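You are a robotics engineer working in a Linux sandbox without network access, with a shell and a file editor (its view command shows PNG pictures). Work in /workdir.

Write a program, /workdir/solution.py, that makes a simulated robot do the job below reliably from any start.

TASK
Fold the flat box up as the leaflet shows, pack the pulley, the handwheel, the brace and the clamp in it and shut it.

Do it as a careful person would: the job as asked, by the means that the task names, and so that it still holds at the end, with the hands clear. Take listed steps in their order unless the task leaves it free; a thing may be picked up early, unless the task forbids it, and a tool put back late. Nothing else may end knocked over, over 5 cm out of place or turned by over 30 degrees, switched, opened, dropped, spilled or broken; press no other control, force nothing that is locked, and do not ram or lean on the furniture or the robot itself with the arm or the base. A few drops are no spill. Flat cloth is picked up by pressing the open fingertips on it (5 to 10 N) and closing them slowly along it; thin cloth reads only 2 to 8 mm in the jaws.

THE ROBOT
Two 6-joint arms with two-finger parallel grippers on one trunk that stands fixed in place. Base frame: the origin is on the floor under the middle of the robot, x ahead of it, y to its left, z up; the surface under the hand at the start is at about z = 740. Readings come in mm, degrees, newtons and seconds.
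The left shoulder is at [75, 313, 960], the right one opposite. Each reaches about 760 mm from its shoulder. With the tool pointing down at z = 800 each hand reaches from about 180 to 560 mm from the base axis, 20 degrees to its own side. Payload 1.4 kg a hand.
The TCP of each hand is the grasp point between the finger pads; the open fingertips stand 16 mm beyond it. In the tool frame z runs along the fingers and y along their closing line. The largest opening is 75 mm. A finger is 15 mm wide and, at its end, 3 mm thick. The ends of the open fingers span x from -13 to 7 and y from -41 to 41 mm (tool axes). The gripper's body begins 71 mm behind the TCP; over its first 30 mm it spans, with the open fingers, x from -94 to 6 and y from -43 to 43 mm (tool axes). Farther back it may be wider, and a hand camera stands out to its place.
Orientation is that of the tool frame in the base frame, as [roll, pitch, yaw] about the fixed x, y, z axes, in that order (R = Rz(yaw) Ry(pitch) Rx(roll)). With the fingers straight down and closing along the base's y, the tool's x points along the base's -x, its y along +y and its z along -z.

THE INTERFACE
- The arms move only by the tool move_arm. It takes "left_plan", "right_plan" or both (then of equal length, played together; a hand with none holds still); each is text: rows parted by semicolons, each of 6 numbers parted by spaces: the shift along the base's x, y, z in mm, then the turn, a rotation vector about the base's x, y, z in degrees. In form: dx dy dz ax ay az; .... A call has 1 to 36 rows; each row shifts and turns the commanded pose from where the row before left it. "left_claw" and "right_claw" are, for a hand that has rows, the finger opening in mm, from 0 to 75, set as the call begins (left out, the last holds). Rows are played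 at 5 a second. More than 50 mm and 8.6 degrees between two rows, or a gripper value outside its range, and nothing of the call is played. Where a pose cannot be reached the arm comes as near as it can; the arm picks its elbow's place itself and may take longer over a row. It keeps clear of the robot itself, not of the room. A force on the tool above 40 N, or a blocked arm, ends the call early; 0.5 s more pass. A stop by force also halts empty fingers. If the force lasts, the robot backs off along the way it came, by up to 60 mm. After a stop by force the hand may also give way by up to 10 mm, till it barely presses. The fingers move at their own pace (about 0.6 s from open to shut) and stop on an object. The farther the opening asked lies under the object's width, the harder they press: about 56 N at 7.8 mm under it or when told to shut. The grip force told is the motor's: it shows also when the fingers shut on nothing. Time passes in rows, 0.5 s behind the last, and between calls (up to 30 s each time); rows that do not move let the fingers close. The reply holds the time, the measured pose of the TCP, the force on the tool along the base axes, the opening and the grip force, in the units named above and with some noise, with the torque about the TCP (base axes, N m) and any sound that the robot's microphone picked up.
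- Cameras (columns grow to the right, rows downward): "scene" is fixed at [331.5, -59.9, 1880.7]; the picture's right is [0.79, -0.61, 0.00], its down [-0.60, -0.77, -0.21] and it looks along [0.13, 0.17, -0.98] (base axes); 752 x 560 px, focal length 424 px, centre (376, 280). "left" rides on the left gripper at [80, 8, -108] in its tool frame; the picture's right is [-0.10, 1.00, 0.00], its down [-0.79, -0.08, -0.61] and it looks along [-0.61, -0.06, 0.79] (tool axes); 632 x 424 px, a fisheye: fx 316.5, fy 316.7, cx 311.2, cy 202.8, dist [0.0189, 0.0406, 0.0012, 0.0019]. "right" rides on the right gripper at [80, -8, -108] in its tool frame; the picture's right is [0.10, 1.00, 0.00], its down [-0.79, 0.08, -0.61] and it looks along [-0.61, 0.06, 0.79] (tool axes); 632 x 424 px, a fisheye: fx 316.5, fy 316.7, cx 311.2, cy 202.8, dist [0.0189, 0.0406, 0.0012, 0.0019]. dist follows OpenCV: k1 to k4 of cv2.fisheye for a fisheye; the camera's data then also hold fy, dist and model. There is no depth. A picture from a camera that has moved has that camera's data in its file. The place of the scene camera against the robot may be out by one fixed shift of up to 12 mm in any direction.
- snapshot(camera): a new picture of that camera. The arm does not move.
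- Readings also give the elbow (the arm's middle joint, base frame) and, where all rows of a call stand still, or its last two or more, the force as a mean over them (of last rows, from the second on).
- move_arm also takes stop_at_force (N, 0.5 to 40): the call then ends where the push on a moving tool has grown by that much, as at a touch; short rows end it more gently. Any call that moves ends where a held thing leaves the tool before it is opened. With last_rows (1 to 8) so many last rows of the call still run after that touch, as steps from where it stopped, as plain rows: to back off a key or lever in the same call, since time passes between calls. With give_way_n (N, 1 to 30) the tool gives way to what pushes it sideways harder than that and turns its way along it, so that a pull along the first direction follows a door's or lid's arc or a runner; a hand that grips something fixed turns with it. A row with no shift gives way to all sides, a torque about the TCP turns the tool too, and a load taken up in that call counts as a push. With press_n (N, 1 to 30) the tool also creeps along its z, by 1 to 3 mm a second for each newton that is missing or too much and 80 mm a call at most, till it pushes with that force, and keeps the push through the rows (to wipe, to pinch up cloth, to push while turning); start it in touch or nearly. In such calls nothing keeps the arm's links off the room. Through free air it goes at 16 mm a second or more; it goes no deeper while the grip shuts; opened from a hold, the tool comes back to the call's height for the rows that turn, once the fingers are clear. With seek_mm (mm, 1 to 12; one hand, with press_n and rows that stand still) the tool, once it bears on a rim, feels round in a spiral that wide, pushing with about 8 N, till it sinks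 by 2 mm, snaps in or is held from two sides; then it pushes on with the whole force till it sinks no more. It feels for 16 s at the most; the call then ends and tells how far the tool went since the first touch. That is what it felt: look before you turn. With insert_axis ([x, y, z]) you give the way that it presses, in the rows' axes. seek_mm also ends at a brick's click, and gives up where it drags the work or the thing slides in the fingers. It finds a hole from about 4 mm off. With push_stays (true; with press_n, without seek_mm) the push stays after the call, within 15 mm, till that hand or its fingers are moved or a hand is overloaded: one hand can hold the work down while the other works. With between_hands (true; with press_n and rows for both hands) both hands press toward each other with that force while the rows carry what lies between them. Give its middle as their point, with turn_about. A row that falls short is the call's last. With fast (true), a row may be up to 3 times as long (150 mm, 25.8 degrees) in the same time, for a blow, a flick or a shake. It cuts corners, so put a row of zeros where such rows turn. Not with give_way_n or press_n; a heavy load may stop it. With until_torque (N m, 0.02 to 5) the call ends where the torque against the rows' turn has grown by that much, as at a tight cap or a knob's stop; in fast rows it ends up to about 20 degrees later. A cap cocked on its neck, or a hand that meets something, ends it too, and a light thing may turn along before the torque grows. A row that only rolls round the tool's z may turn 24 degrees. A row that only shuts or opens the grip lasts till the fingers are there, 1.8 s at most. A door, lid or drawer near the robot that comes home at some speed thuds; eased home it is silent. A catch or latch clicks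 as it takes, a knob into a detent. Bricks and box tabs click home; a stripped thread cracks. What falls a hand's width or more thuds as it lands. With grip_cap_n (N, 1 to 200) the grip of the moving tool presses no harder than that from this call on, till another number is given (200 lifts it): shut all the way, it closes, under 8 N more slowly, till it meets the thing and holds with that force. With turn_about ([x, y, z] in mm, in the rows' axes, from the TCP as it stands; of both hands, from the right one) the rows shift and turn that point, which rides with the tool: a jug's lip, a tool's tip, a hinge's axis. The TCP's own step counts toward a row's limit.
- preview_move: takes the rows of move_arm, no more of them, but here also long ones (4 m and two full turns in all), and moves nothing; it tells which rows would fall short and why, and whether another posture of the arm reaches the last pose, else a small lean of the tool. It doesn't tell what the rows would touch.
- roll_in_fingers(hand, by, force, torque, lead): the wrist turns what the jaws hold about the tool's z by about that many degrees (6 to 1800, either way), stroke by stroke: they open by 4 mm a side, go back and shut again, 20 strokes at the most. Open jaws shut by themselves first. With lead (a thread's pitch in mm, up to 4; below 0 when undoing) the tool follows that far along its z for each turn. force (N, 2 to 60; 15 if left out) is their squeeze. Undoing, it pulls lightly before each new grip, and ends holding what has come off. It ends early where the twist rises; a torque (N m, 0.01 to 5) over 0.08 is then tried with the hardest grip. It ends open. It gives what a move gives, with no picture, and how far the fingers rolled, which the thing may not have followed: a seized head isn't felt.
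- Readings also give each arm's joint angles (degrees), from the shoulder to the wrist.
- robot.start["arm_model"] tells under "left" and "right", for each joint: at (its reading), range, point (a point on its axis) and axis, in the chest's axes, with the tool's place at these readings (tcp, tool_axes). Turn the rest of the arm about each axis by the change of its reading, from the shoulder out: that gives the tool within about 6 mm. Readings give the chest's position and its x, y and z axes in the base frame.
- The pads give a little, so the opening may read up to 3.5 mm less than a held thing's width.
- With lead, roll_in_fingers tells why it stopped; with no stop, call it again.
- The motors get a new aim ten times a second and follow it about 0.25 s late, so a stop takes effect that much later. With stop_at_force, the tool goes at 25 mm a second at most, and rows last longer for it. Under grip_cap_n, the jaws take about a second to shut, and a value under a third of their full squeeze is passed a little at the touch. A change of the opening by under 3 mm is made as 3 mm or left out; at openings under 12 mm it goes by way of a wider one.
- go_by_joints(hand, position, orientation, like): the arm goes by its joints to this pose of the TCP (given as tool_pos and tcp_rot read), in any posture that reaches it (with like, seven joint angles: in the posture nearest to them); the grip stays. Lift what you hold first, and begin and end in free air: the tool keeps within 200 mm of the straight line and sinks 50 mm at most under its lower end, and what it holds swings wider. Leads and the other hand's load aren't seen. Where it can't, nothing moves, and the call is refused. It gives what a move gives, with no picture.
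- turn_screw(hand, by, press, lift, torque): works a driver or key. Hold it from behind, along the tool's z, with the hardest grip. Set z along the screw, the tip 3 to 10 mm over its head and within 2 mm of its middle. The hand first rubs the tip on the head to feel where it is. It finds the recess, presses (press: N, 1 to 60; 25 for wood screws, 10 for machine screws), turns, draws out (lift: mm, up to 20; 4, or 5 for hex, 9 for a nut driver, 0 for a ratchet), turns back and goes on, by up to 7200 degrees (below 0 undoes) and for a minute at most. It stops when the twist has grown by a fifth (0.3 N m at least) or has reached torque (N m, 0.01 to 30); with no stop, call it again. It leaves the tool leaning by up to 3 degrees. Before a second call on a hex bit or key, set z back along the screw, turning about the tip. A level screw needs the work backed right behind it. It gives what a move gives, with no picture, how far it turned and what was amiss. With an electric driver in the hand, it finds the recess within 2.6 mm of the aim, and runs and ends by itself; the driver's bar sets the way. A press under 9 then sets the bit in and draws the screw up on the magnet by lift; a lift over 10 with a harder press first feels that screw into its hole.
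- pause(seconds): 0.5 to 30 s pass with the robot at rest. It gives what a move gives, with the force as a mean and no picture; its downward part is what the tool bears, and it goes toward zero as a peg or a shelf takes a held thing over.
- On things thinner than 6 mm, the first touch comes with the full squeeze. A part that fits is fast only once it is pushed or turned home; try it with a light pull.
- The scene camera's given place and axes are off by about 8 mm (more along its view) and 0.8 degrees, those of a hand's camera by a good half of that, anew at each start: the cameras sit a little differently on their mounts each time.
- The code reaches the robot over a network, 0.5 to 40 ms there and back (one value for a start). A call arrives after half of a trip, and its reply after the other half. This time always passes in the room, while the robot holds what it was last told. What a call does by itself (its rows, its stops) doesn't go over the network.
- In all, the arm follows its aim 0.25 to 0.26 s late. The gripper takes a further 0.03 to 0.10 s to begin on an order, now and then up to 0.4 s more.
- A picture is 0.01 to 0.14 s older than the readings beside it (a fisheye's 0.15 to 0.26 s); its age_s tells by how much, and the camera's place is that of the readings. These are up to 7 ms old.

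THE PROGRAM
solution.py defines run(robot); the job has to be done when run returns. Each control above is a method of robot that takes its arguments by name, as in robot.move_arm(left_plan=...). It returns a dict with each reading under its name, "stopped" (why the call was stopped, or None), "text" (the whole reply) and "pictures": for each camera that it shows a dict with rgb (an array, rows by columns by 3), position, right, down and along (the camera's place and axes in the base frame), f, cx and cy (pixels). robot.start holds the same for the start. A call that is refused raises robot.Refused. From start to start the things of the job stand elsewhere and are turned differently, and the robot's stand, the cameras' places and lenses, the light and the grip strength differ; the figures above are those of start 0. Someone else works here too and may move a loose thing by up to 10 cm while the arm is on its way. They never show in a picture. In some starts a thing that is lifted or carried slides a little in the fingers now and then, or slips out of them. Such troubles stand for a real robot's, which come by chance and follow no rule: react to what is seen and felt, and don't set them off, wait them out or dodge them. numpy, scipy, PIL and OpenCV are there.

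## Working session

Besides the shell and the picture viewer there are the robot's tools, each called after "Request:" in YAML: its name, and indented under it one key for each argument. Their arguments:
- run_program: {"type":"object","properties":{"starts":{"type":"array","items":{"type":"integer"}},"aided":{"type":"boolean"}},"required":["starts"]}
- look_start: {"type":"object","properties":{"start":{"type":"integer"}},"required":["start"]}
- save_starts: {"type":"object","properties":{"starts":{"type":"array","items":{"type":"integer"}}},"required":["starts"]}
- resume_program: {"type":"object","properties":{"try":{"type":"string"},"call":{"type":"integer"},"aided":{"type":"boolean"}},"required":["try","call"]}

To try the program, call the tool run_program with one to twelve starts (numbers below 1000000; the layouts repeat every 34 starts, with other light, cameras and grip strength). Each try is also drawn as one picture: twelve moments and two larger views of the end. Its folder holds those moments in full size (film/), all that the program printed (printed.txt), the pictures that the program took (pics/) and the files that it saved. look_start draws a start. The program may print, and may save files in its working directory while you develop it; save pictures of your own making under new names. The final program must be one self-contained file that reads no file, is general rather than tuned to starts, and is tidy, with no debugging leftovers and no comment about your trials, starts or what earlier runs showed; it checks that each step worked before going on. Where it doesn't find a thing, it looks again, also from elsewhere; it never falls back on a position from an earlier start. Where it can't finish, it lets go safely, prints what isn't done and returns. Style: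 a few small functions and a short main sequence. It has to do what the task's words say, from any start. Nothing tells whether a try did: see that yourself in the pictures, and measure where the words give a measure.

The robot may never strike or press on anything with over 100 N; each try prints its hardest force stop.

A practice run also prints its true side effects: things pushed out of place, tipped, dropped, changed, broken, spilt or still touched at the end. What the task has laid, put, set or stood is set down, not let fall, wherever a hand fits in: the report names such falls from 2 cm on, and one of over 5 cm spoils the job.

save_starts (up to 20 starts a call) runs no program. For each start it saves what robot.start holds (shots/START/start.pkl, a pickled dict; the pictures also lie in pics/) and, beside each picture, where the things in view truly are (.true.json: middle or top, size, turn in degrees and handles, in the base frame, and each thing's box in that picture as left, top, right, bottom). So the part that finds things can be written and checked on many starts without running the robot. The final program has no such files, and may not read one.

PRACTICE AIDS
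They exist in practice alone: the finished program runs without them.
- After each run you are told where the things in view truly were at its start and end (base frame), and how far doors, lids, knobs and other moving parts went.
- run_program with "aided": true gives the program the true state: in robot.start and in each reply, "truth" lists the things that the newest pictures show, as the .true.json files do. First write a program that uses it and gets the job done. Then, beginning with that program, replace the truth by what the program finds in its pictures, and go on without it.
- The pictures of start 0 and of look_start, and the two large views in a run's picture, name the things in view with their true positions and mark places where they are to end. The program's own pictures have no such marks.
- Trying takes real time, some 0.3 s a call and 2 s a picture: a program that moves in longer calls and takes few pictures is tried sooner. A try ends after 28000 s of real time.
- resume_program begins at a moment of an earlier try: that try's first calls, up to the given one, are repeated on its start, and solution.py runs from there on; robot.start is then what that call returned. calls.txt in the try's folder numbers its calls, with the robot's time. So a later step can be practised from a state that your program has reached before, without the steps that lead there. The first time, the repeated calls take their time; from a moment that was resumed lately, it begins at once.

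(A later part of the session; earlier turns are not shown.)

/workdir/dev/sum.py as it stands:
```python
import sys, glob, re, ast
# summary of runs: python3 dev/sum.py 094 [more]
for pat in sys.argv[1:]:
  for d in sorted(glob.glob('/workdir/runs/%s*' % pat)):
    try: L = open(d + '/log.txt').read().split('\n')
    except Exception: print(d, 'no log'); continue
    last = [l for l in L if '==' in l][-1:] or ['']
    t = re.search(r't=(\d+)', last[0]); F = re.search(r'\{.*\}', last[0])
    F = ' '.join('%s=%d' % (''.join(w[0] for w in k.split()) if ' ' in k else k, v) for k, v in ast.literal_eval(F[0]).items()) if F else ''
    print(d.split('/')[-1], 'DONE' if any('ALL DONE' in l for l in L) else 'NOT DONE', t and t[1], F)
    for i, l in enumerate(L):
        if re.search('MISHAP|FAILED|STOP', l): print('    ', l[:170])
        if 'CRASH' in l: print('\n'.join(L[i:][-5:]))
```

Request:
run_program:
  starts: [4,29,32]
  aided: true

```text
start 4: the program crashed; ended at 226 s after 98 calls; force stops 0; side effects: none; picture: runs/099_start4/film.png
truly, at the start (base frame, mm): flat box middle [480.0, -304.0, 742.0], turned -19.0 degrees; pulley middle [301.0, 204.0, 753.0], turned -88.0 degrees; flat box inside top [481.0, -303.0, 744.0], turned -19.0 degrees; handwheel middle [303.0, 127.0, 753.0], turned -78.0 degrees; brace middle [379.0, 207.0, 753.0], turned -96.0 degrees; clamp middle [381.0, 129.0, 753.0], turned -63.0 degrees; flat box left back ear middle [401.0, -164.0, 742.0], turned to -0.0 degrees (shut 90.0, open 0.0); flat box left side middle [366.0, -266.0, 742.0], turned to 0.1 degrees (shut 90.0, open 0.0); order tray middle [341.0, 167.0, 745.0], turned -88.0 degrees; flat box left lid wing middle [444.0, -66.0, 742.0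], turned to 0.0 degrees (shut 90.0, open 0.0); flat box back wall middle [515.0, -202.0, 742.0], turned to -0.1 degrees (shut 90.0, open 0.0); flat box left front ear middle [331.0, -370.0, 742.0], turned to 0.0 degrees (shut 90.0, open 0.0); flat box lid middle [548.0, -104.0, 742.0], turned to -0.0 degrees (shut 90.0, open 0.0); flat box front wall middle [445.0, -407.0, 742.0], turned to -0.0 degrees (shut 90.0, open 0.0); flat box wall top middle [436.0, -433.0, 742.0], turned to -0.0 degrees (shut 90.0, open 0.0); flat box lid flap middle [580.0, -11.0, 742.0], turned to -0.0 degrees (shut 90.0, open 0.0)
truly, at the end (base frame, mm): flat box middle [325.0, -167.0, 742.0], turned -163.0 degrees; pulley middle [301.0, 204.0, 753.0], turned -88.0 degrees; flat box inside top [325.0, -169.0, 743.0], turned -163.0 degrees; handwheel middle [303.0, 127.0, 753.0], turned -78.0 degrees; brace middle [379.0, 207.0, 753.0], turned -96.0 degrees; clamp middle [381.0, 129.0, 753.0], turned -63.0 degrees; flat box right side middle [209.0, -202.0, 742.0], turned to 0.4 degrees (shut 90.0, open 0.0); flat box back wall middle [356.0, -271.0, 742.0], turned to -0.0 degrees (shut 90.0, open 0.0); flat box left back ear middle [471.0, -236.0, 742.0], turned to 0.6 degrees (shut 90.0, open 0.0); flat box right front ear middle [178.0, -96.0, 742.0], turned to 0.0 degrees (shut 90.0, open 0.0); flat box front wall middle [294.0, -63.0, 742.0], turned to 0.2 degrees (shut 90.0, open 0.0); flat box left side middle [440.0, -133.0, 742.0], turned to -0.0 degrees (shut 90.0, open 0.0); flat box wall top middle [286.0, -37.0, 742.0], turned to 0.2 degrees (shut 90.0, open 0.0); flat box right back ear middle [240.0, -305.0, 742.0], turned to 0.9 degrees (shut 90.0, open 0.0); flat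 box left lid wing middle [492.0, -341.0, 742.0], turned to 0.2 degrees (shut 90.0, open 0.0); flat box lid middle [385.0, -370.0, 742.0], turned to 0.0 degrees (shut 90.0, open 0.0)
truly, parts that move: flat box left back ear turns from 90 (shut) to 0 (open) degrees: -0 at the start, -0 to 0.6 on the way, 0.6 at the end; flat box left side turns from 90 (shut) to 0 (open) degrees: 0.1 at the start, 0 to 0.3 on the way, -0 at the end; flat box left lid wing turns from 90 (shut) to 0 (open) degrees: 0 at the start, 0 to 0.2 on the way, 0.2 at the end; flat box back wall turns from 90 (shut) to 0 (open) degrees: -0.1 at the start, -0.1 to 0.9 on the way, -0 at the end; flat box left front ear turns from 90 (shut) to 0 (open) degrees: 0 at the start, 0 to 0.6 on the way, 0.4 at the end; flat box lid turns from 90 (shut) to 0 (open) degrees: -0 at the start, -0.2 to -0 on the way, 0 at the end; flat box front wall turns from 90 (shut) to 0 (open) degrees: -0 at the start, -0 to 0.2 on the way, 0.2 at the end; flat box wall top turns from 90 (shut) to 0 (open) degrees: -0 at the start, -0 to 0.2 on the way, 0.2 at the end
calibrate left: the right hand does not get through
calibrate left: the left hand does not get through
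calibrate left: the left hand does not get through
calibrate left: the left hand does not get through
calibrate left: the left hand has met something
Traceback (most recent call last):
  File "solution.py", line 1684, in run
    go(begin(robot), until='calibrate left')
    ~~^^^^^^^^^^^^^^^^^^^^^^^^^^^^^^^^^^^^^^
  File "solution.py", line 1682, in go
    withdraw(job)
    ~~~~~~~~^^^^^
  File "solution.py", line 1574, in withdraw
    job.home(hand, 240)
    ~~~~~~~~^^^^^^^^^^^
  File "solution.py", line 631, in home
    self.fly(hand, (place, upright(30 * SIDE[hand])), height=height)
    ~~~~~~~~^^^^^^^^^^^^^^^^^^^^^^^^^^^^^^^^^^^^^^^^^^^^^^^^^^^^^^^^
  File "solution.py", line 623, in fly
    raise Failed(f'the {hand} hand does not get through')
<run_path>.Failed: the left hand does not get through

start 29: the program ran to its end; ended at 359 s after 145 calls; force stops 0; side effects: bed towel was pushed out of place; picture: runs/099_start29/film.png
truly, at the start (base frame, mm): flat box middle [499.0, -370.0, 742.0], turned -5.0 degrees; pulley middle [408.0, 158.0, 753.0], turned 152.0 degrees; flat box inside top [499.0, -368.0, 744.0], turned -5.0 degrees; handwheel middle [339.0, 195.0, 753.0], turned 162.0 degrees; brace middle [372.0, 89.0, 753.0], turned 144.0 degrees; clamp middle [303.0, 126.0, 753.0], turned 177.0 degrees; flat box left lid wing middle [409.0, -146.0, 742.0], turned to 0.0 degrees (shut 90.0, open 0.0); flat box left back ear middle [389.0, -251.0, 742.0], turned to -0.0 degrees (shut 90.0, open 0.0); flat box lid middle [519.0, -160.0, 742.0], turned to -0.0 degrees (shut 90.0, open 0.0); flat box left side middle [379.0, -359.0, 742.0], turned to 0.0 degrees (shut 90.0, open 0.0); flat box back wall middle [509.0, -262.0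, 743.0], turned to -0.2 degrees (shut 90.0, open 0.0); flat box lid flap middle [528.0, -62.0, 742.0], turned to -0.0 degrees (shut 90.0, open 0.0); flat box right lid wing middle [629.0, -167.0, 743.0], turned to -0.0 degrees (shut 90.0, open 0.0); flat box left front ear middle [368.0, -468.0, 742.0], turned to 0.1 degrees (shut 90.0, open 0.0); flat box right back ear middle [629.0, -274.0, 743.0], turned to 0.1 degrees (shut 90.0, open 0.0); fan carrier middle [586.0, 439.0, 764.0], turned 0.0 degrees
truly, at the end (base frame, mm): flat box middle [340.0, -194.0, 741.0], turned -176.0 degrees; pulley middle [408.0, 158.0, 753.0], turned 152.0 degrees; flat box inside top [340.0, -196.0, 743.0], turned -176.0 degrees; handwheel middle [339.0, 195.0, 753.0], turned 162.0 degrees; brace middle [372.0, 89.0, 753.0], turned 144.0 degrees; clamp middle [303.0, 126.0, 753.0], turned 177.0 degrees; flat box right lid wing middle [243.0, -415.0, 742.0], turned to 0.1 degrees (shut 90.0, open 0.0); flat box lid flap middle [359.0, -503.0, 741.0], turned to 0.0 degrees (shut 90.0, open 0.0); flat box lid middle [353.0, -405.0, 742.0], turned to -0.1 degrees (shut 90.0, open 0.0); flat box right back ear middle [226.0, -309.0, 742.0], turned to 0.5 degrees (shut 90.0, open 0.0); flat box back wall middle [347.0, -302.0, 742.0], turned to 0.0 degrees (shut 90.0, open 0.0); flat box left lid wing middle [464.0, -401.0, 742.0], turned to 0.3 degrees (shut 90.0, open 0.0); flat box left back ear middle [467.0, -294.0, 742.0], turned to 0.8 degrees (shut 90.0, open 0.0); flat box right side middle [220.0, -201.0, 742.0], turned to 0.8 degrees (shut 90.0, open 0.0); fan carrier middle [586.0, 439.0, 764.0], turned 0.0 degrees; folded teal t-shirt middle [411.0, -841.0, 771.0], turned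 -89.0 degrees
truly, parts that move: flat box left lid wing turns from 90 (shut) to 0 (open) degrees: 0 at the start, 0 to 0.3 on the way, 0.3 at the end; flat box left back ear turns from 90 (shut) to 0 (open) degrees: -0 at the start, -0 to 0.9 on the way, 0.8 at the end; flat box lid turns from 90 (shut) to 0 (open) degrees: -0 at the start, -0.1 to -0 on the way, -0.1 at the end; flat box left side turns from 90 (shut) to 0 (open) degrees: 0 at the start, 0 to 0.4 on the way, 0.2 at the end; flat box back wall turns from 90 (shut) to 0 (open) degrees: -0.2 at the start, -0.2 to 0.1 on the way, 0 at the end; flat box lid flap turns from 90 (shut) to 0 (open) degrees: -0 at the start, -0 to -0 on the way, 0 at the end; flat box right lid wing turns from 90 (shut) to 0 (open) degrees: -0 at the start, -0 to 0.1 on the way, 0.1 at the end; flat box left front ear turns from 90 (shut) to 0 (open) degrees: 0.1 at the start, 0 to 0.4 on the way, 0.3 at the end

start 32: the program ran to its end; ended at 381 s after 146 calls; force stops 0; side effects: bed towel was pushed out of place; picture: runs/099_start32/film.png
truly, at the start (base frame, mm): flat box middle [429.0, -92.0, 741.0], turned -71.0 degrees; pulley middle [426.0, 138.0, 753.0], turned 51.0 degrees; flat box inside top [431.0, -91.0, 743.0], turned -71.0 degrees; handwheel middle [475.0, 199.0, 753.0], turned 61.0 degrees; brace middle [365.0, 187.0, 753.0], turned 43.0 degrees; clamp middle [414.0, 248.0, 753.0], turned 76.0 degrees; flat box left front ear middle [287.0, -13.0, 742.0], turned to 0.0 degrees (shut 90.0, open 0.0); flat box wall top middle [301.0, -135.0, 741.0], turned to 0.0 degrees (shut 90.0, open 0.0); flat box inner wall middle [275.0, -144.0, 741.0], turned to 0.0 degrees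 (shut 90.0, open 0.0); flat box front wall middle [327.0, -126.0, 742.0], turned to -0.0 degrees (shut 90.0, open 0.0); flat box left side middle [391.0, 23.0, 742.0], turned to 0.0 degrees (shut 90.0, open 0.0); order tray middle [420.0, 193.0, 745.0], turned 51.0 degrees; flat box right front ear middle [364.0, -241.0, 742.0], turned to -0.0 degrees (shut 90.0, open 0.0); flat box left back ear middle [493.0, 57.0, 741.0], turned to 0.0 degrees (shut 90.0, open 0.0); flat box right side middle [468.0, -206.0, 742.0], turned to 0.0 degrees (shut 90.0, open 0.0); flat box back wall middle [532.0, -57.0, 742.0], turned to 0.3 degrees (shut 90.0, open 0.0)
truly, at the end (base frame, mm): flat box middle [346.0, -202.0, 741.0], turned -176.0 degrees; pulley middle [426.0, 138.0, 753.0], turned 51.0 degrees; flat box inside top [346.0, -204.0, 743.0], turned -176.0 degrees; handwheel middle [475.0, 199.0, 753.0], turned 61.0 degrees; brace middle [365.0, 187.0, 753.0], turned 43.0 degrees; clamp middle [414.0, 248.0, 753.0], turned 76.0 degrees; towel middle [314.0, -545.0, 757.0], its own corners [[196.0, -462.0, 713.0], [302.0, -617.0, 741.0], [249.0, -557.0, 781.0], [452.0, -496.0, 741.0]], 30% lying open; flat box right lid wing middle [250.0, -424.0, 742.0], turned to 0.6 degrees (shut 90.0, open 0.0); flat box lid flap middle [366.0, -512.0, 743.0], turned to 0.0 degrees (shut 90.0, open 0.0); flat box lid middle [360.0, -413.0, 742.0], turned to 0.4 degrees (shut 90.0, open 0.0); flat box right back ear middle [233.0, -318.0, 742.0], turned to 0.3 degrees (shut 90.0, open 0.0); flat box back wall middle [353.0, -310.0, 742.0], turned to 0.1 degrees (shut 90.0, open 0.0); flat box left lid wing middle [470.0, -409.0, 742.0], turned to -0.0 degrees (shut 90.0, open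 0.0); flat box right side middle [226.0, -210.0, 742.0], turned to 0.5 degrees (shut 90.0, open 0.0); folded teal t-shirt middle [461.0, -741.0, 771.0], turned -89.0 degrees; flat box left back ear middle [473.0, -302.0, 742.0], turned to 0.6 degrees (shut 90.0, open 0.0)
truly, parts that move: flat box left front ear turns from 90 (shut) to 0 (open) degrees: 0 at the start, 0 to 0.6 on the way, 0.3 at the end; flat box wall top turns from 90 (shut) to 0 (open) degrees: 0 at the start, 0 to 0.2 on the way, 0.2 at the end; flat box inner wall turns from 90 (shut) to 0 (open) degrees: 0 at the start, 0 to 0 on the way, 0 at the end; flat box front wall turns from 90 (shut) to 0 (open) degrees: -0 at the start, -0 to 0.2 on the way, 0.1 at the end; flat box left side turns from 90 (shut) to 0 (open) degrees: 0 at the start, 0 to 0.3 on the way, 0.3 at the end; flat box right front ear turns from 90 (shut) to 0 (open) degrees: -0 at the start, -0 to 0.3 on the way, 0.3 at the end; flat box left back ear turns from 90 (shut) to 0 (open) degrees: 0 at the start, 0 to 0.9 on the way, 0.6 at the end; flat box right side turns from 90 (shut) to 0 (open) degrees: 0 at the start, 0 to 0.5 on the way, 0.5 at the end
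```

```bash
cd /workdir; python3 dev/sum.py 099; for s in 4 29 32; do echo == $s; grep "slide \[\|spin [lr]\|choose spin\|edge\|look left" runs/099_start$s/moves.txt | grep -v "spin . .*1[78][0-9]\] F" | cut -c1-110 | head -30; done
```

```text
099_start29 DONE 353 
099_start32 DONE 375 
099_start4 NOT DONE 222 
     41 spin STOP  ["right hand out of reach, approached as far as the arm can: row 24 (row 24: the arm would meet the robot's body"]
     82 lean_on STOP  ['right hand out of reach, approached as far as the arm can: row 10 (row 10: the arm would meet the other arm; s']
     83 lean_on STOP  ['right hand out of reach, approached as far as the arm can: row 2 (row 2: the arm would meet the other arm; sho']
     83 MISHAP calibrate left the right hand does not get through  [ 327. -167. -164.]
     85 withdraw STOP  ['left hand out of reach, approached as far as the arm can: row 7 (row 7: the arm would meet the other arm; shor']
     86 withdraw STOP  ['left hand out of reach, approached as far as the arm can: row 1 (row 1: the arm would meet the other arm; shor']
     87 withdraw STOP  ['left hand out of reach, approached as far as the arm can: row 1 (row 1: the arm would meet the other arm; shor']
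     87 MISHAP calibrate left the left hand does not get through  [ 324.8 -167.2 -163.5]
     88 withdraw STOP  ['left hand out of reach, approached as far as the arm can: row 4 (row 4: the arm would meet the other arm; shor']
     89 withdraw STOP  ['left hand out of reach, approached as far as the arm can: row 1 (row 1: the arm would meet the other arm; shor']
     90 withdraw STOP  ['left hand out of reach, approached as far as the arm can: row 1 (row 1: the arm would meet the other arm; shor']
     90 MISHAP calibrate left the left hand does not get through  [ 324.8 -167.2 -163.5]
     91 withdraw STOP  ['left hand out of reach, approached as far as the arm can: row 4 (row 4: the arm would meet the other arm; shor']
     92 withdraw STOP  ['left hand out of reach, approached as far as the arm can: row 1 (row 1: the arm would meet the other arm; shor']
     93 withdraw STOP  ['left hand out of reach, approached as far as the arm can: row 1 (row 1: the arm would meet the other arm; shor']
     93 MISHAP calibrate left the left hand does not get through  [ 324.8 -167.2 -163.5]
     94 withdraw STOP  ['left hand out of reach, approached as far as the arm can: row 4 (row 4: the arm would meet the other arm; shor']
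     95 withdraw STOP stopped in row 2 (left hand): the arm was blocked (arm near the other  
     95 MISHAP calibrate left the left hand has met something  [ 324.8 -167.2 -163.5]
     95 FAILED the left hand has met something
     97 withdraw STOP  ['left hand out of reach, approached as far as the arm can: row 2 (row 2: the arm would meet the other arm; shor']
     98 withdraw STOP  ['left hand out of reach, approached as far as the arm can: row 2 (row 2: the arm would meet the other arm; shor']
== 4
11 edge 196.0 parts [337.4 162.9]
11 slide [ 482.9 -303.7  341.3] [ 345 -200  180]
20 choose spin l ['left', 25] 43
22 look left 0.95/0.5 [ 347.  -304.8  341.5] err [-0.1  0.5  0.4] 
23 choose spin r ['right', 0] 2
29 spin r [-76 -72  39] F [2 2 1] w 0.0 g 39   
29 spin l [-39 144  47] F [-6  4  2] w 0.0 g 38   
30 spin r [-78 -72  65] F [0 1 2] w 0.0 g 39   
30 spin l [-38 143  72] F [ 2 -2  2] w 0.0 g 37   
33 slide [ 317.6 -257.3  297.4] [ 345 -200  180]
33 choose spin l ['left', 12] -5
35 look left 1.00/0.5 [ 317.7 -257.4  297.4] err [-2.3 -0.8  0.2] 
37 choose spin r ['right', 25] 26
41 spin r [45  1  4] F [ -3  -5 -10] w 0.0 g 40  ["right hand out of reach, approached as far as the arm can: 
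41 spin l [-180   84    4] F [2 1 1] w 0.0 g 38  ["right hand out of reach, approached as far as the arm can: 
44 slide [ 280.1 -219.4  269.4] [ 345 -200  180]
52 choose spin l ['left', 12] 4
54 look left 0.97/0.5 [ 299.7 -273.3  271.3] err [-2.3 -0.5  0. ] 
55 choose spin r ['right', 12] 17
60 spin r [46 -4 48] F [1 0 2] w 0.0 g 40   
60 spin l [-165   74   49] F [0 0 1] w 0.0 g 38   
61 spin r [46 -4 65] F [0 0 4] w 0.0 g 39   
61 spin l [-166   73   66] F [-4 -2  1] w 0.0 g 38   
64 slide [ 294.3 -214.7  234.7] [ 345 -200  180]
64 choose spin l ['left', 25] 47
66 look left 0.94/0.5 [ 294.7 -215.5  234.7] err [-1.5 -1.5  0.3] 
67 choose spin r ['right', 0] 10
73 spin r [52 -1 46] F [ 1 -1  2] w 0.0 g 40   
73 spin l [-166   58   49] F [0 2 2] w 0.0 g 38   
74 spin r [51  0 63] F [-1  1  0] w 0.0 g 39   
== 29
11 edge 196.0 parts [355.  135.7]
11 slide [ 501.2 -369.8  354.6] [ 345 -200  180]
20 choose spin l ['left', 35] 45
22 look left 0.79/0.5 [ 372.8 -334.2  354.8] err [3.8 1.6 0.2] 
23 choose spin r ['right', 0] 27
29 spin r [-81 -74  20] F [0 0 1] w 0.0 g 42   
29 spin l [-42 146  23] F [-1  2  1] w 0.0 g 42   
30 spin r [-81 -72  63] F [0 0 2] w 0.0 g 42   
30 spin l [-42 145  65] F [-1  0  2] w 0.0 g 42   
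33 slide [ 334.8 -303.6  311.6] [ 345 -200  180]
41 choose spin l ['left', 25] 49
43 look left 0.97/0.5 [ 335.7 -244.   310.7] err [ 2.9  1.  -0.2] 
44 choose spin r ['right', 0] 3
50 spin r [-80 -75  47] F [0 1 2] w 0.0 g 42   
50 spin l [-40 146  47] F [2 0 1] w 0.0 g 42   
51 spin r [-79 -76  64] F [0 1 2] w 0.0 g 42   
51 spin l [-40 146  65] F [3 0 2] w 0.0 g 43   
54 slide [ 323.  -198.3  265.4] [ 345 -200  180]
63 choose spin l ['left', 12] 13
65 look left 0.90/0.5 [ 296.4 -231.7  266.3] err [ 2.4  1.7 -0. ] 
67 choose spin r ['right', 0] 26
73 spin r [45 -4 53] F [ 0 -1  2] w 0.0 g 42   
73 spin l [-167   71   53] F [-2 -1  2] w 0.0 g 42   
74 spin r [45 -4 61] F [1 1 2] w 0.0 g 42   
74 spin l [-166   71   61] F [-1 -1  2] w 0.0 g 42   
77 slide [ 293.  -169.8  227.9] [ 345 -200  180]
85 choose spin l ['left', 25] 53
87 look left 0.84/0.5 [ 292.5 -197.2  228.7] err [ 3.1  0.4 -0.1] 
89 choose spin r ['right', 0] 2
95 spin r [59  6 64] F [0 0 2] w 0.0 g 38   
== 32
11 edge 260.0 parts [424.4 184. ]
11 slide [439.1 -92.1 288.9] [ 345. -200.  180.]
20 choose spin l ['left', 25] 54
22 look left 0.96/0.5 [ 379.1 -160.9  291. ] err [4.7 4.1 0.7] 
24 choose spin r ['right', 25] 44
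29 spin r [48  4 49] F [1 0 3] w 0.0 g 43   
29 spin l [-166   73   46] F [ 0 -1  1] w 0.0 g 44   
30 spin r [49  3 66] F [ 0 -1  2] w 0.0 g 42   
30 spin l [-166   73   63] F [ 1 -1  2] w 0.0 g 44   
33 slide [ 362.7 -104.   253. ] [ 345. -200.  180.]
42 choose spin l ['left', 25] 38
44 look left 0.90/0.5 [ 338.3 -176.   256.6] err [5.7 3.4 0.4] 
46 choose spin r ['right', 25] 25
50 spin r [44 -3 40] F [ 2 -2  3] w 0.0 g 40   
50 spin l [-166   74   37] F [1 0 2] w 0.0 g 44   
51 spin r [44 -4 66] F [0 0 2] w 0.0 g 40   
51 spin l [-166   74   62] F [-1 -4  2] w 0.0 g 44   
54 slide [ 360.9 -121.9  216.5] [ 345. -200.  180.]
62 choose spin l ['left', 25] 48
64 look left 0.94/0.5 [ 360.  -149.3  217.8] err [2.8 2.7 0.3] 
67 choose spin r ['right', 25] 22
71 spin r [69 24 68] F [ 2 -1  2] w 0.0 g 44   
71 spin l [-155    7   64] F [0 1 2] w 0.0 g 44   
74 slide [ 386.9 -121.9  196.7] [ 345. -200.  180.]
82 choose spin l ['left', 25] 36
84 look left 0.96/0.5 [ 387.8 -151.8  197.5] err [3.2 2.4 0.6] 
86 choose spin r ['right', 25] 24
90 spin r [83 48 67] F [0 0 2] w 0.0 g 45   
90 spin l [-125  -41   65] F [ 5 -9  0] w 0.0 g 44   
93 slide [ 403.8 -138.2  188.6] [ 345. -200.  180.]
```

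```bash
cd /workdir; ls; wc -l src/*.py; cat src/a_math.py src/b_box.py
```

```text
__pycache__
dev
log.txt
pics
runs
shots
solution.py
src
start0
view
  115 src/a_math.py
   81 src/b_box.py
  260 src/c_vision.py
  230 src/d_hands.py
   61 src/e_table.py
  180 src/f_survey.py
  137 src/g_crease.py
  184 src/h_walls.py
  160 src/i_lid.py
  125 src/j_pack.py
   77 src/k_main.py
 1610 total
"""Folds the flat box, packs the four parts and shuts it.

Box frame: origin at the middle of the box's floor on the table, +y toward the lid, z up.
Lengths are in mm, angles in degrees, forces in N.
"""
import re
from itertools import product
from typing import NamedTuple

import cv2
import numpy as np
from scipy.ndimage import map_coordinates
from scipy.spatial.transform import Rotation

X, Y, Z = np.eye(3)
TABLE = 740.0
SIDE = {'left': 1, 'right': -1}
OTHER = {'left': 'right', 'right': 'left'}
DOWN = np.diag([-1.0, 1.0, -1.0])


class Failed(Exception):
    """A step did not give what it should."""


def need(ok, what):
    if not ok:
        raise Failed(what)


# ---------------------------------------------------------------- geometry and arm model

def rot(axis, deg):
    x, y, z = axis
    K = np.array([[0, -z, y], [z, 0, -x], [-y, x, 0]]) / np.sqrt(x * x + y * y + z * z)
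    a = np.radians(deg)
    return np.eye(3) + np.sin(a) * K + (1 - np.cos(a)) * K @ K


def turned(v):
    a = np.linalg.norm(v)
    return rot(v, a) if a > 1e-9 else np.eye(3)


def rotvec(R):
    return np.degrees(Rotation.from_matrix(R).as_rotvec())


def wrap(deg):
    return (deg + 180) % 360 - 180


def upright(yaw):
    """The tool pointing down, its fingers closing along the direction yaw + 90."""
    return rot(Z, yaw) @ DOWN


WRIST_TO_TCP = np.array([44, 0, 166.3])
LOW = np.array([-148, -88, 16, -88, 2, -118])
HIGH = np.array([173, 118, 175, 88, 178, 118])
JOINT_STIFFNESS = np.array([333, 333, 333, 15, 15, 15.0])  # N m per radian


def fk(hand, q, err=np.zeros(8)):
    """TCP pose at joint angles q; err: shift and tilt of the arm's foot, errors of its lengths."""
    m = SIDE[hand]
    R = turned([err[3], err[4], 0]) @ rot(Z, -m * q[0])
    p = np.array([60, 300.0 * m, 919]) + err[:3] + R @ [20, 0, 41]
    R = R @ rot(Y, q[1])
    p = p + R @ [0, 0, 264 + err[5]]
    R = R @ rot(Y, q[2] - 90)
    p = p + R @ [245 + err[6], 0, 60]
    R = R @ rot(Y, q[3] - 90)
    p = p + R @ [0, 0, -74 - err[7]]
    R = R @ rot(X, m * (q[4] - 90)) @ rot(Z, m * q[5]) @ DOWN
    return p + R @ WRIST_TO_TCP, R


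def ik(hand, p, R):
    """Joint angles for a TCP pose, and the margin to the nearest limit (below 0: out of reach)."""
    m = SIDE[hand]
    w = p - R @ WRIST_TO_TCP - [60, 300 * m, 960]
    a = np.arctan2(w[1], w[0])
    L = rot(Z, -np.degrees(a)) @ R
    lean, tilt = np.arcsin(np.clip(L[1, 2], -1, 1)), np.arctan2(L[0, 2], -L[2, 2])
    r, z = np.hypot(w[0], w[1]) - 20 - 74 * np.sin(tilt), w[2] + 74 * np.cos(tilt)
    upper, fore, span = 264.0, np.hypot(245, 60), np.hypot(r, z)
    c = (span ** 2 - upper ** 2 - fore ** 2) / (2 * upper * fore)
    elbow = np.arccos(np.clip(c, -1, 1))
    q2 = np.arctan2(r, z) - np.arctan2(fore * np.sin(elbow), upper + fore * np.cos(elbow))
    q3 = elbow + np.arctan2(60, 245)
    B = (rot(Y, -np.degrees(tilt)) @ rot(X, np.degrees(lean)) @ DOWN).T @ L
    q = np.degrees([-m * a, q2, q3, np.pi - tilt - q2 - q3, np.pi / 2 + m * lean,
                    -m * np.arctan2(B[1, 0], B[0, 0])])
    return q, min(np.min(q - LOW), np.min(HIGH - q), upper + fore - span)


BULK = np.array([(0, 0, 16), (-47, 0, -25), (98, 0, -105), *product((-94, 6), (-43, 43), (-66, -100))])  # of a gripper
TRUNK_FRONT, TRUNK_TOP = 166.0, 862.0


def leeway(hand, p, R):
    """How far a pose is from the arm's limits and the gripper from the robot's trunk."""
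    x, _, z = (p + BULK @ R.T).T
    return min(ik(hand, p, R)[1], np.maximum(x - TRUNK_FRONT, z - TRUNK_TOP).min())


def jacobian(hand, q, point):
    """How a point of the tool moves with each joint, in m per radian."""
    def place(angles):
        p, R = fk(hand, angles)
        return p + R @ point
    here = place(q)
    return np.array([place(q + 0.01 * e) - here for e in np.eye(6)]).T / np.radians(10)


# ---------------------------------------------------------------- the box as hinged panels

def mirrored(points):
    return [(-x, y) for x, y in points[::-1]]


def whole(half):
    return half + mirrored(half)


# name: parent, a point on the hinge, the way the panel lies from it, outline (all on the flat blank)
PANELS = {
    'floor': (None, None, None, whole([(96.5, -84), (96.5, 84)])),
    'front': ('floor', (0, -84), (0, -1), whole([(97.3, -132.5), (97.3, -84)])),
    'rim': ('front', (0, -132.5), (0, -1), whole([(94, -139), (94, -132.5)])),
    'inner': ('rim', (0, -139), (0, -1), whole([(37, -186), (38, -189), (68, -189), (69, -186), (91, -186), (94, -139)])),
    'back': ('floor', (0, 84), (0, 1), whole([(96.6, 84), (96.6, 132)])),
    'lid': ('back', (0, 132), (0, 1), whole([(93.5, 132), (93.5, 290)])),
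    'flap': ('lid', (0, 290), (0, 1), whole([(87, 290), (75, 329.2)])),
}
for s, end, flip in ((1, 'near', list), (-1, 'far', mirrored)):
    PANELS.update({
        end + ' side': ('floor', (96.5 * s, 0), (s, 0), flip([(96.5, -81), (144.7, -81), (144.7, 81), (96.5, 81)])),
        end + ' front ear': (end + ' side', (120 * s, -81), (0, -1),
                             flip([(100.2, -81), (100.2, -139.8), (133.2, -139.9), (143, -120), (143, -81)])),
        end + ' back ear': (end + ' side', (120 * s, 81), (0, 1),
                            flip([(100.2, 81), (142.8, 81), (142.7, 118), (133, 136.2), (100.2, 136.2)])),
        end + ' wing': ('lid', (93.5 * s, 200), (s, 0),
                        flip([(93.5, 139), (103, 141), (113, 148), (122, 163), (132, 184), (131.6, 270), (93.5, 284)])),
    })
FOLDS = list(PANELS)[1:]


def rim_samples(outline, gap=5.0):
    """Points along an outline, and the outline's direction at each."""
    points, ways = [], []
    for a, b in zip(np.array(outline, float), np.roll(outline, -1, 0)):
        length = np.linalg.norm(b - a)
        n = max(1, int(length / gap))
        points += [a + (b - a) * (k + 0.5) / n for k in range(n)]
        ways += [(b - a) / length] * n
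    return np.c_[points, np.zeros(len(points))], np.c_[ways, np.zeros(len(ways))]


RIMS = {name: rim_samples(panel[3]) for name, panel in PANELS.items()}
OWNER = np.concatenate([[name] * len(RIMS[name][0]) for name in PANELS])


def carried_by(name):
    return [name] + [c for child, panel in PANELS.items() if panel[0] == name for c in carried_by(child)]


MOVES_WITH = {name: np.isin(OWNER, carried_by(name)) for name in FOLDS}


class Box:
    """The box's place and fold angles; called with a point of the box frame, it gives that in the base frame."""

    def __init__(self, state):
        self.centre, self.yaw = np.array([state[0], state[1], TABLE]), state[2]
        self.R = rot(Z, self.yaw)
        self.fold = dict(zip(FOLDS, state[3:]))
        self.frames, self.hinges = {'floor': (self(0, 0, 1.5), self.R)}, {}
        for name in FOLDS:
            parent, point, way, _ = PANELS[name]
            origin, R = self.frames[parent]
            point, axis = np.array([*point, 0.0]), np.array([way[1], -way[0], 0.0])
            Q = rot(axis, self.fold[name])
            self.frames[name] = origin + R @ (point - Q @ point), R @ Q
            self.hinges[name] = origin + R @ point, R @ axis

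    def __call__(self, x, y, z):
        return self.centre + self.R @ [x, y, z]

    def rims(self):
        """Points on all panels' rims, with the rim's direction and the panel's normal at each."""
        parts = [(origin + RIMS[name][0] @ R.T, RIMS[name][1] @ R.T, np.tile(R[:, 2], (len(RIMS[name][0]), 1)))
                 for name, (origin, R) in self.frames.items()]
        return [np.concatenate(part) for part in zip(*parts)]
```

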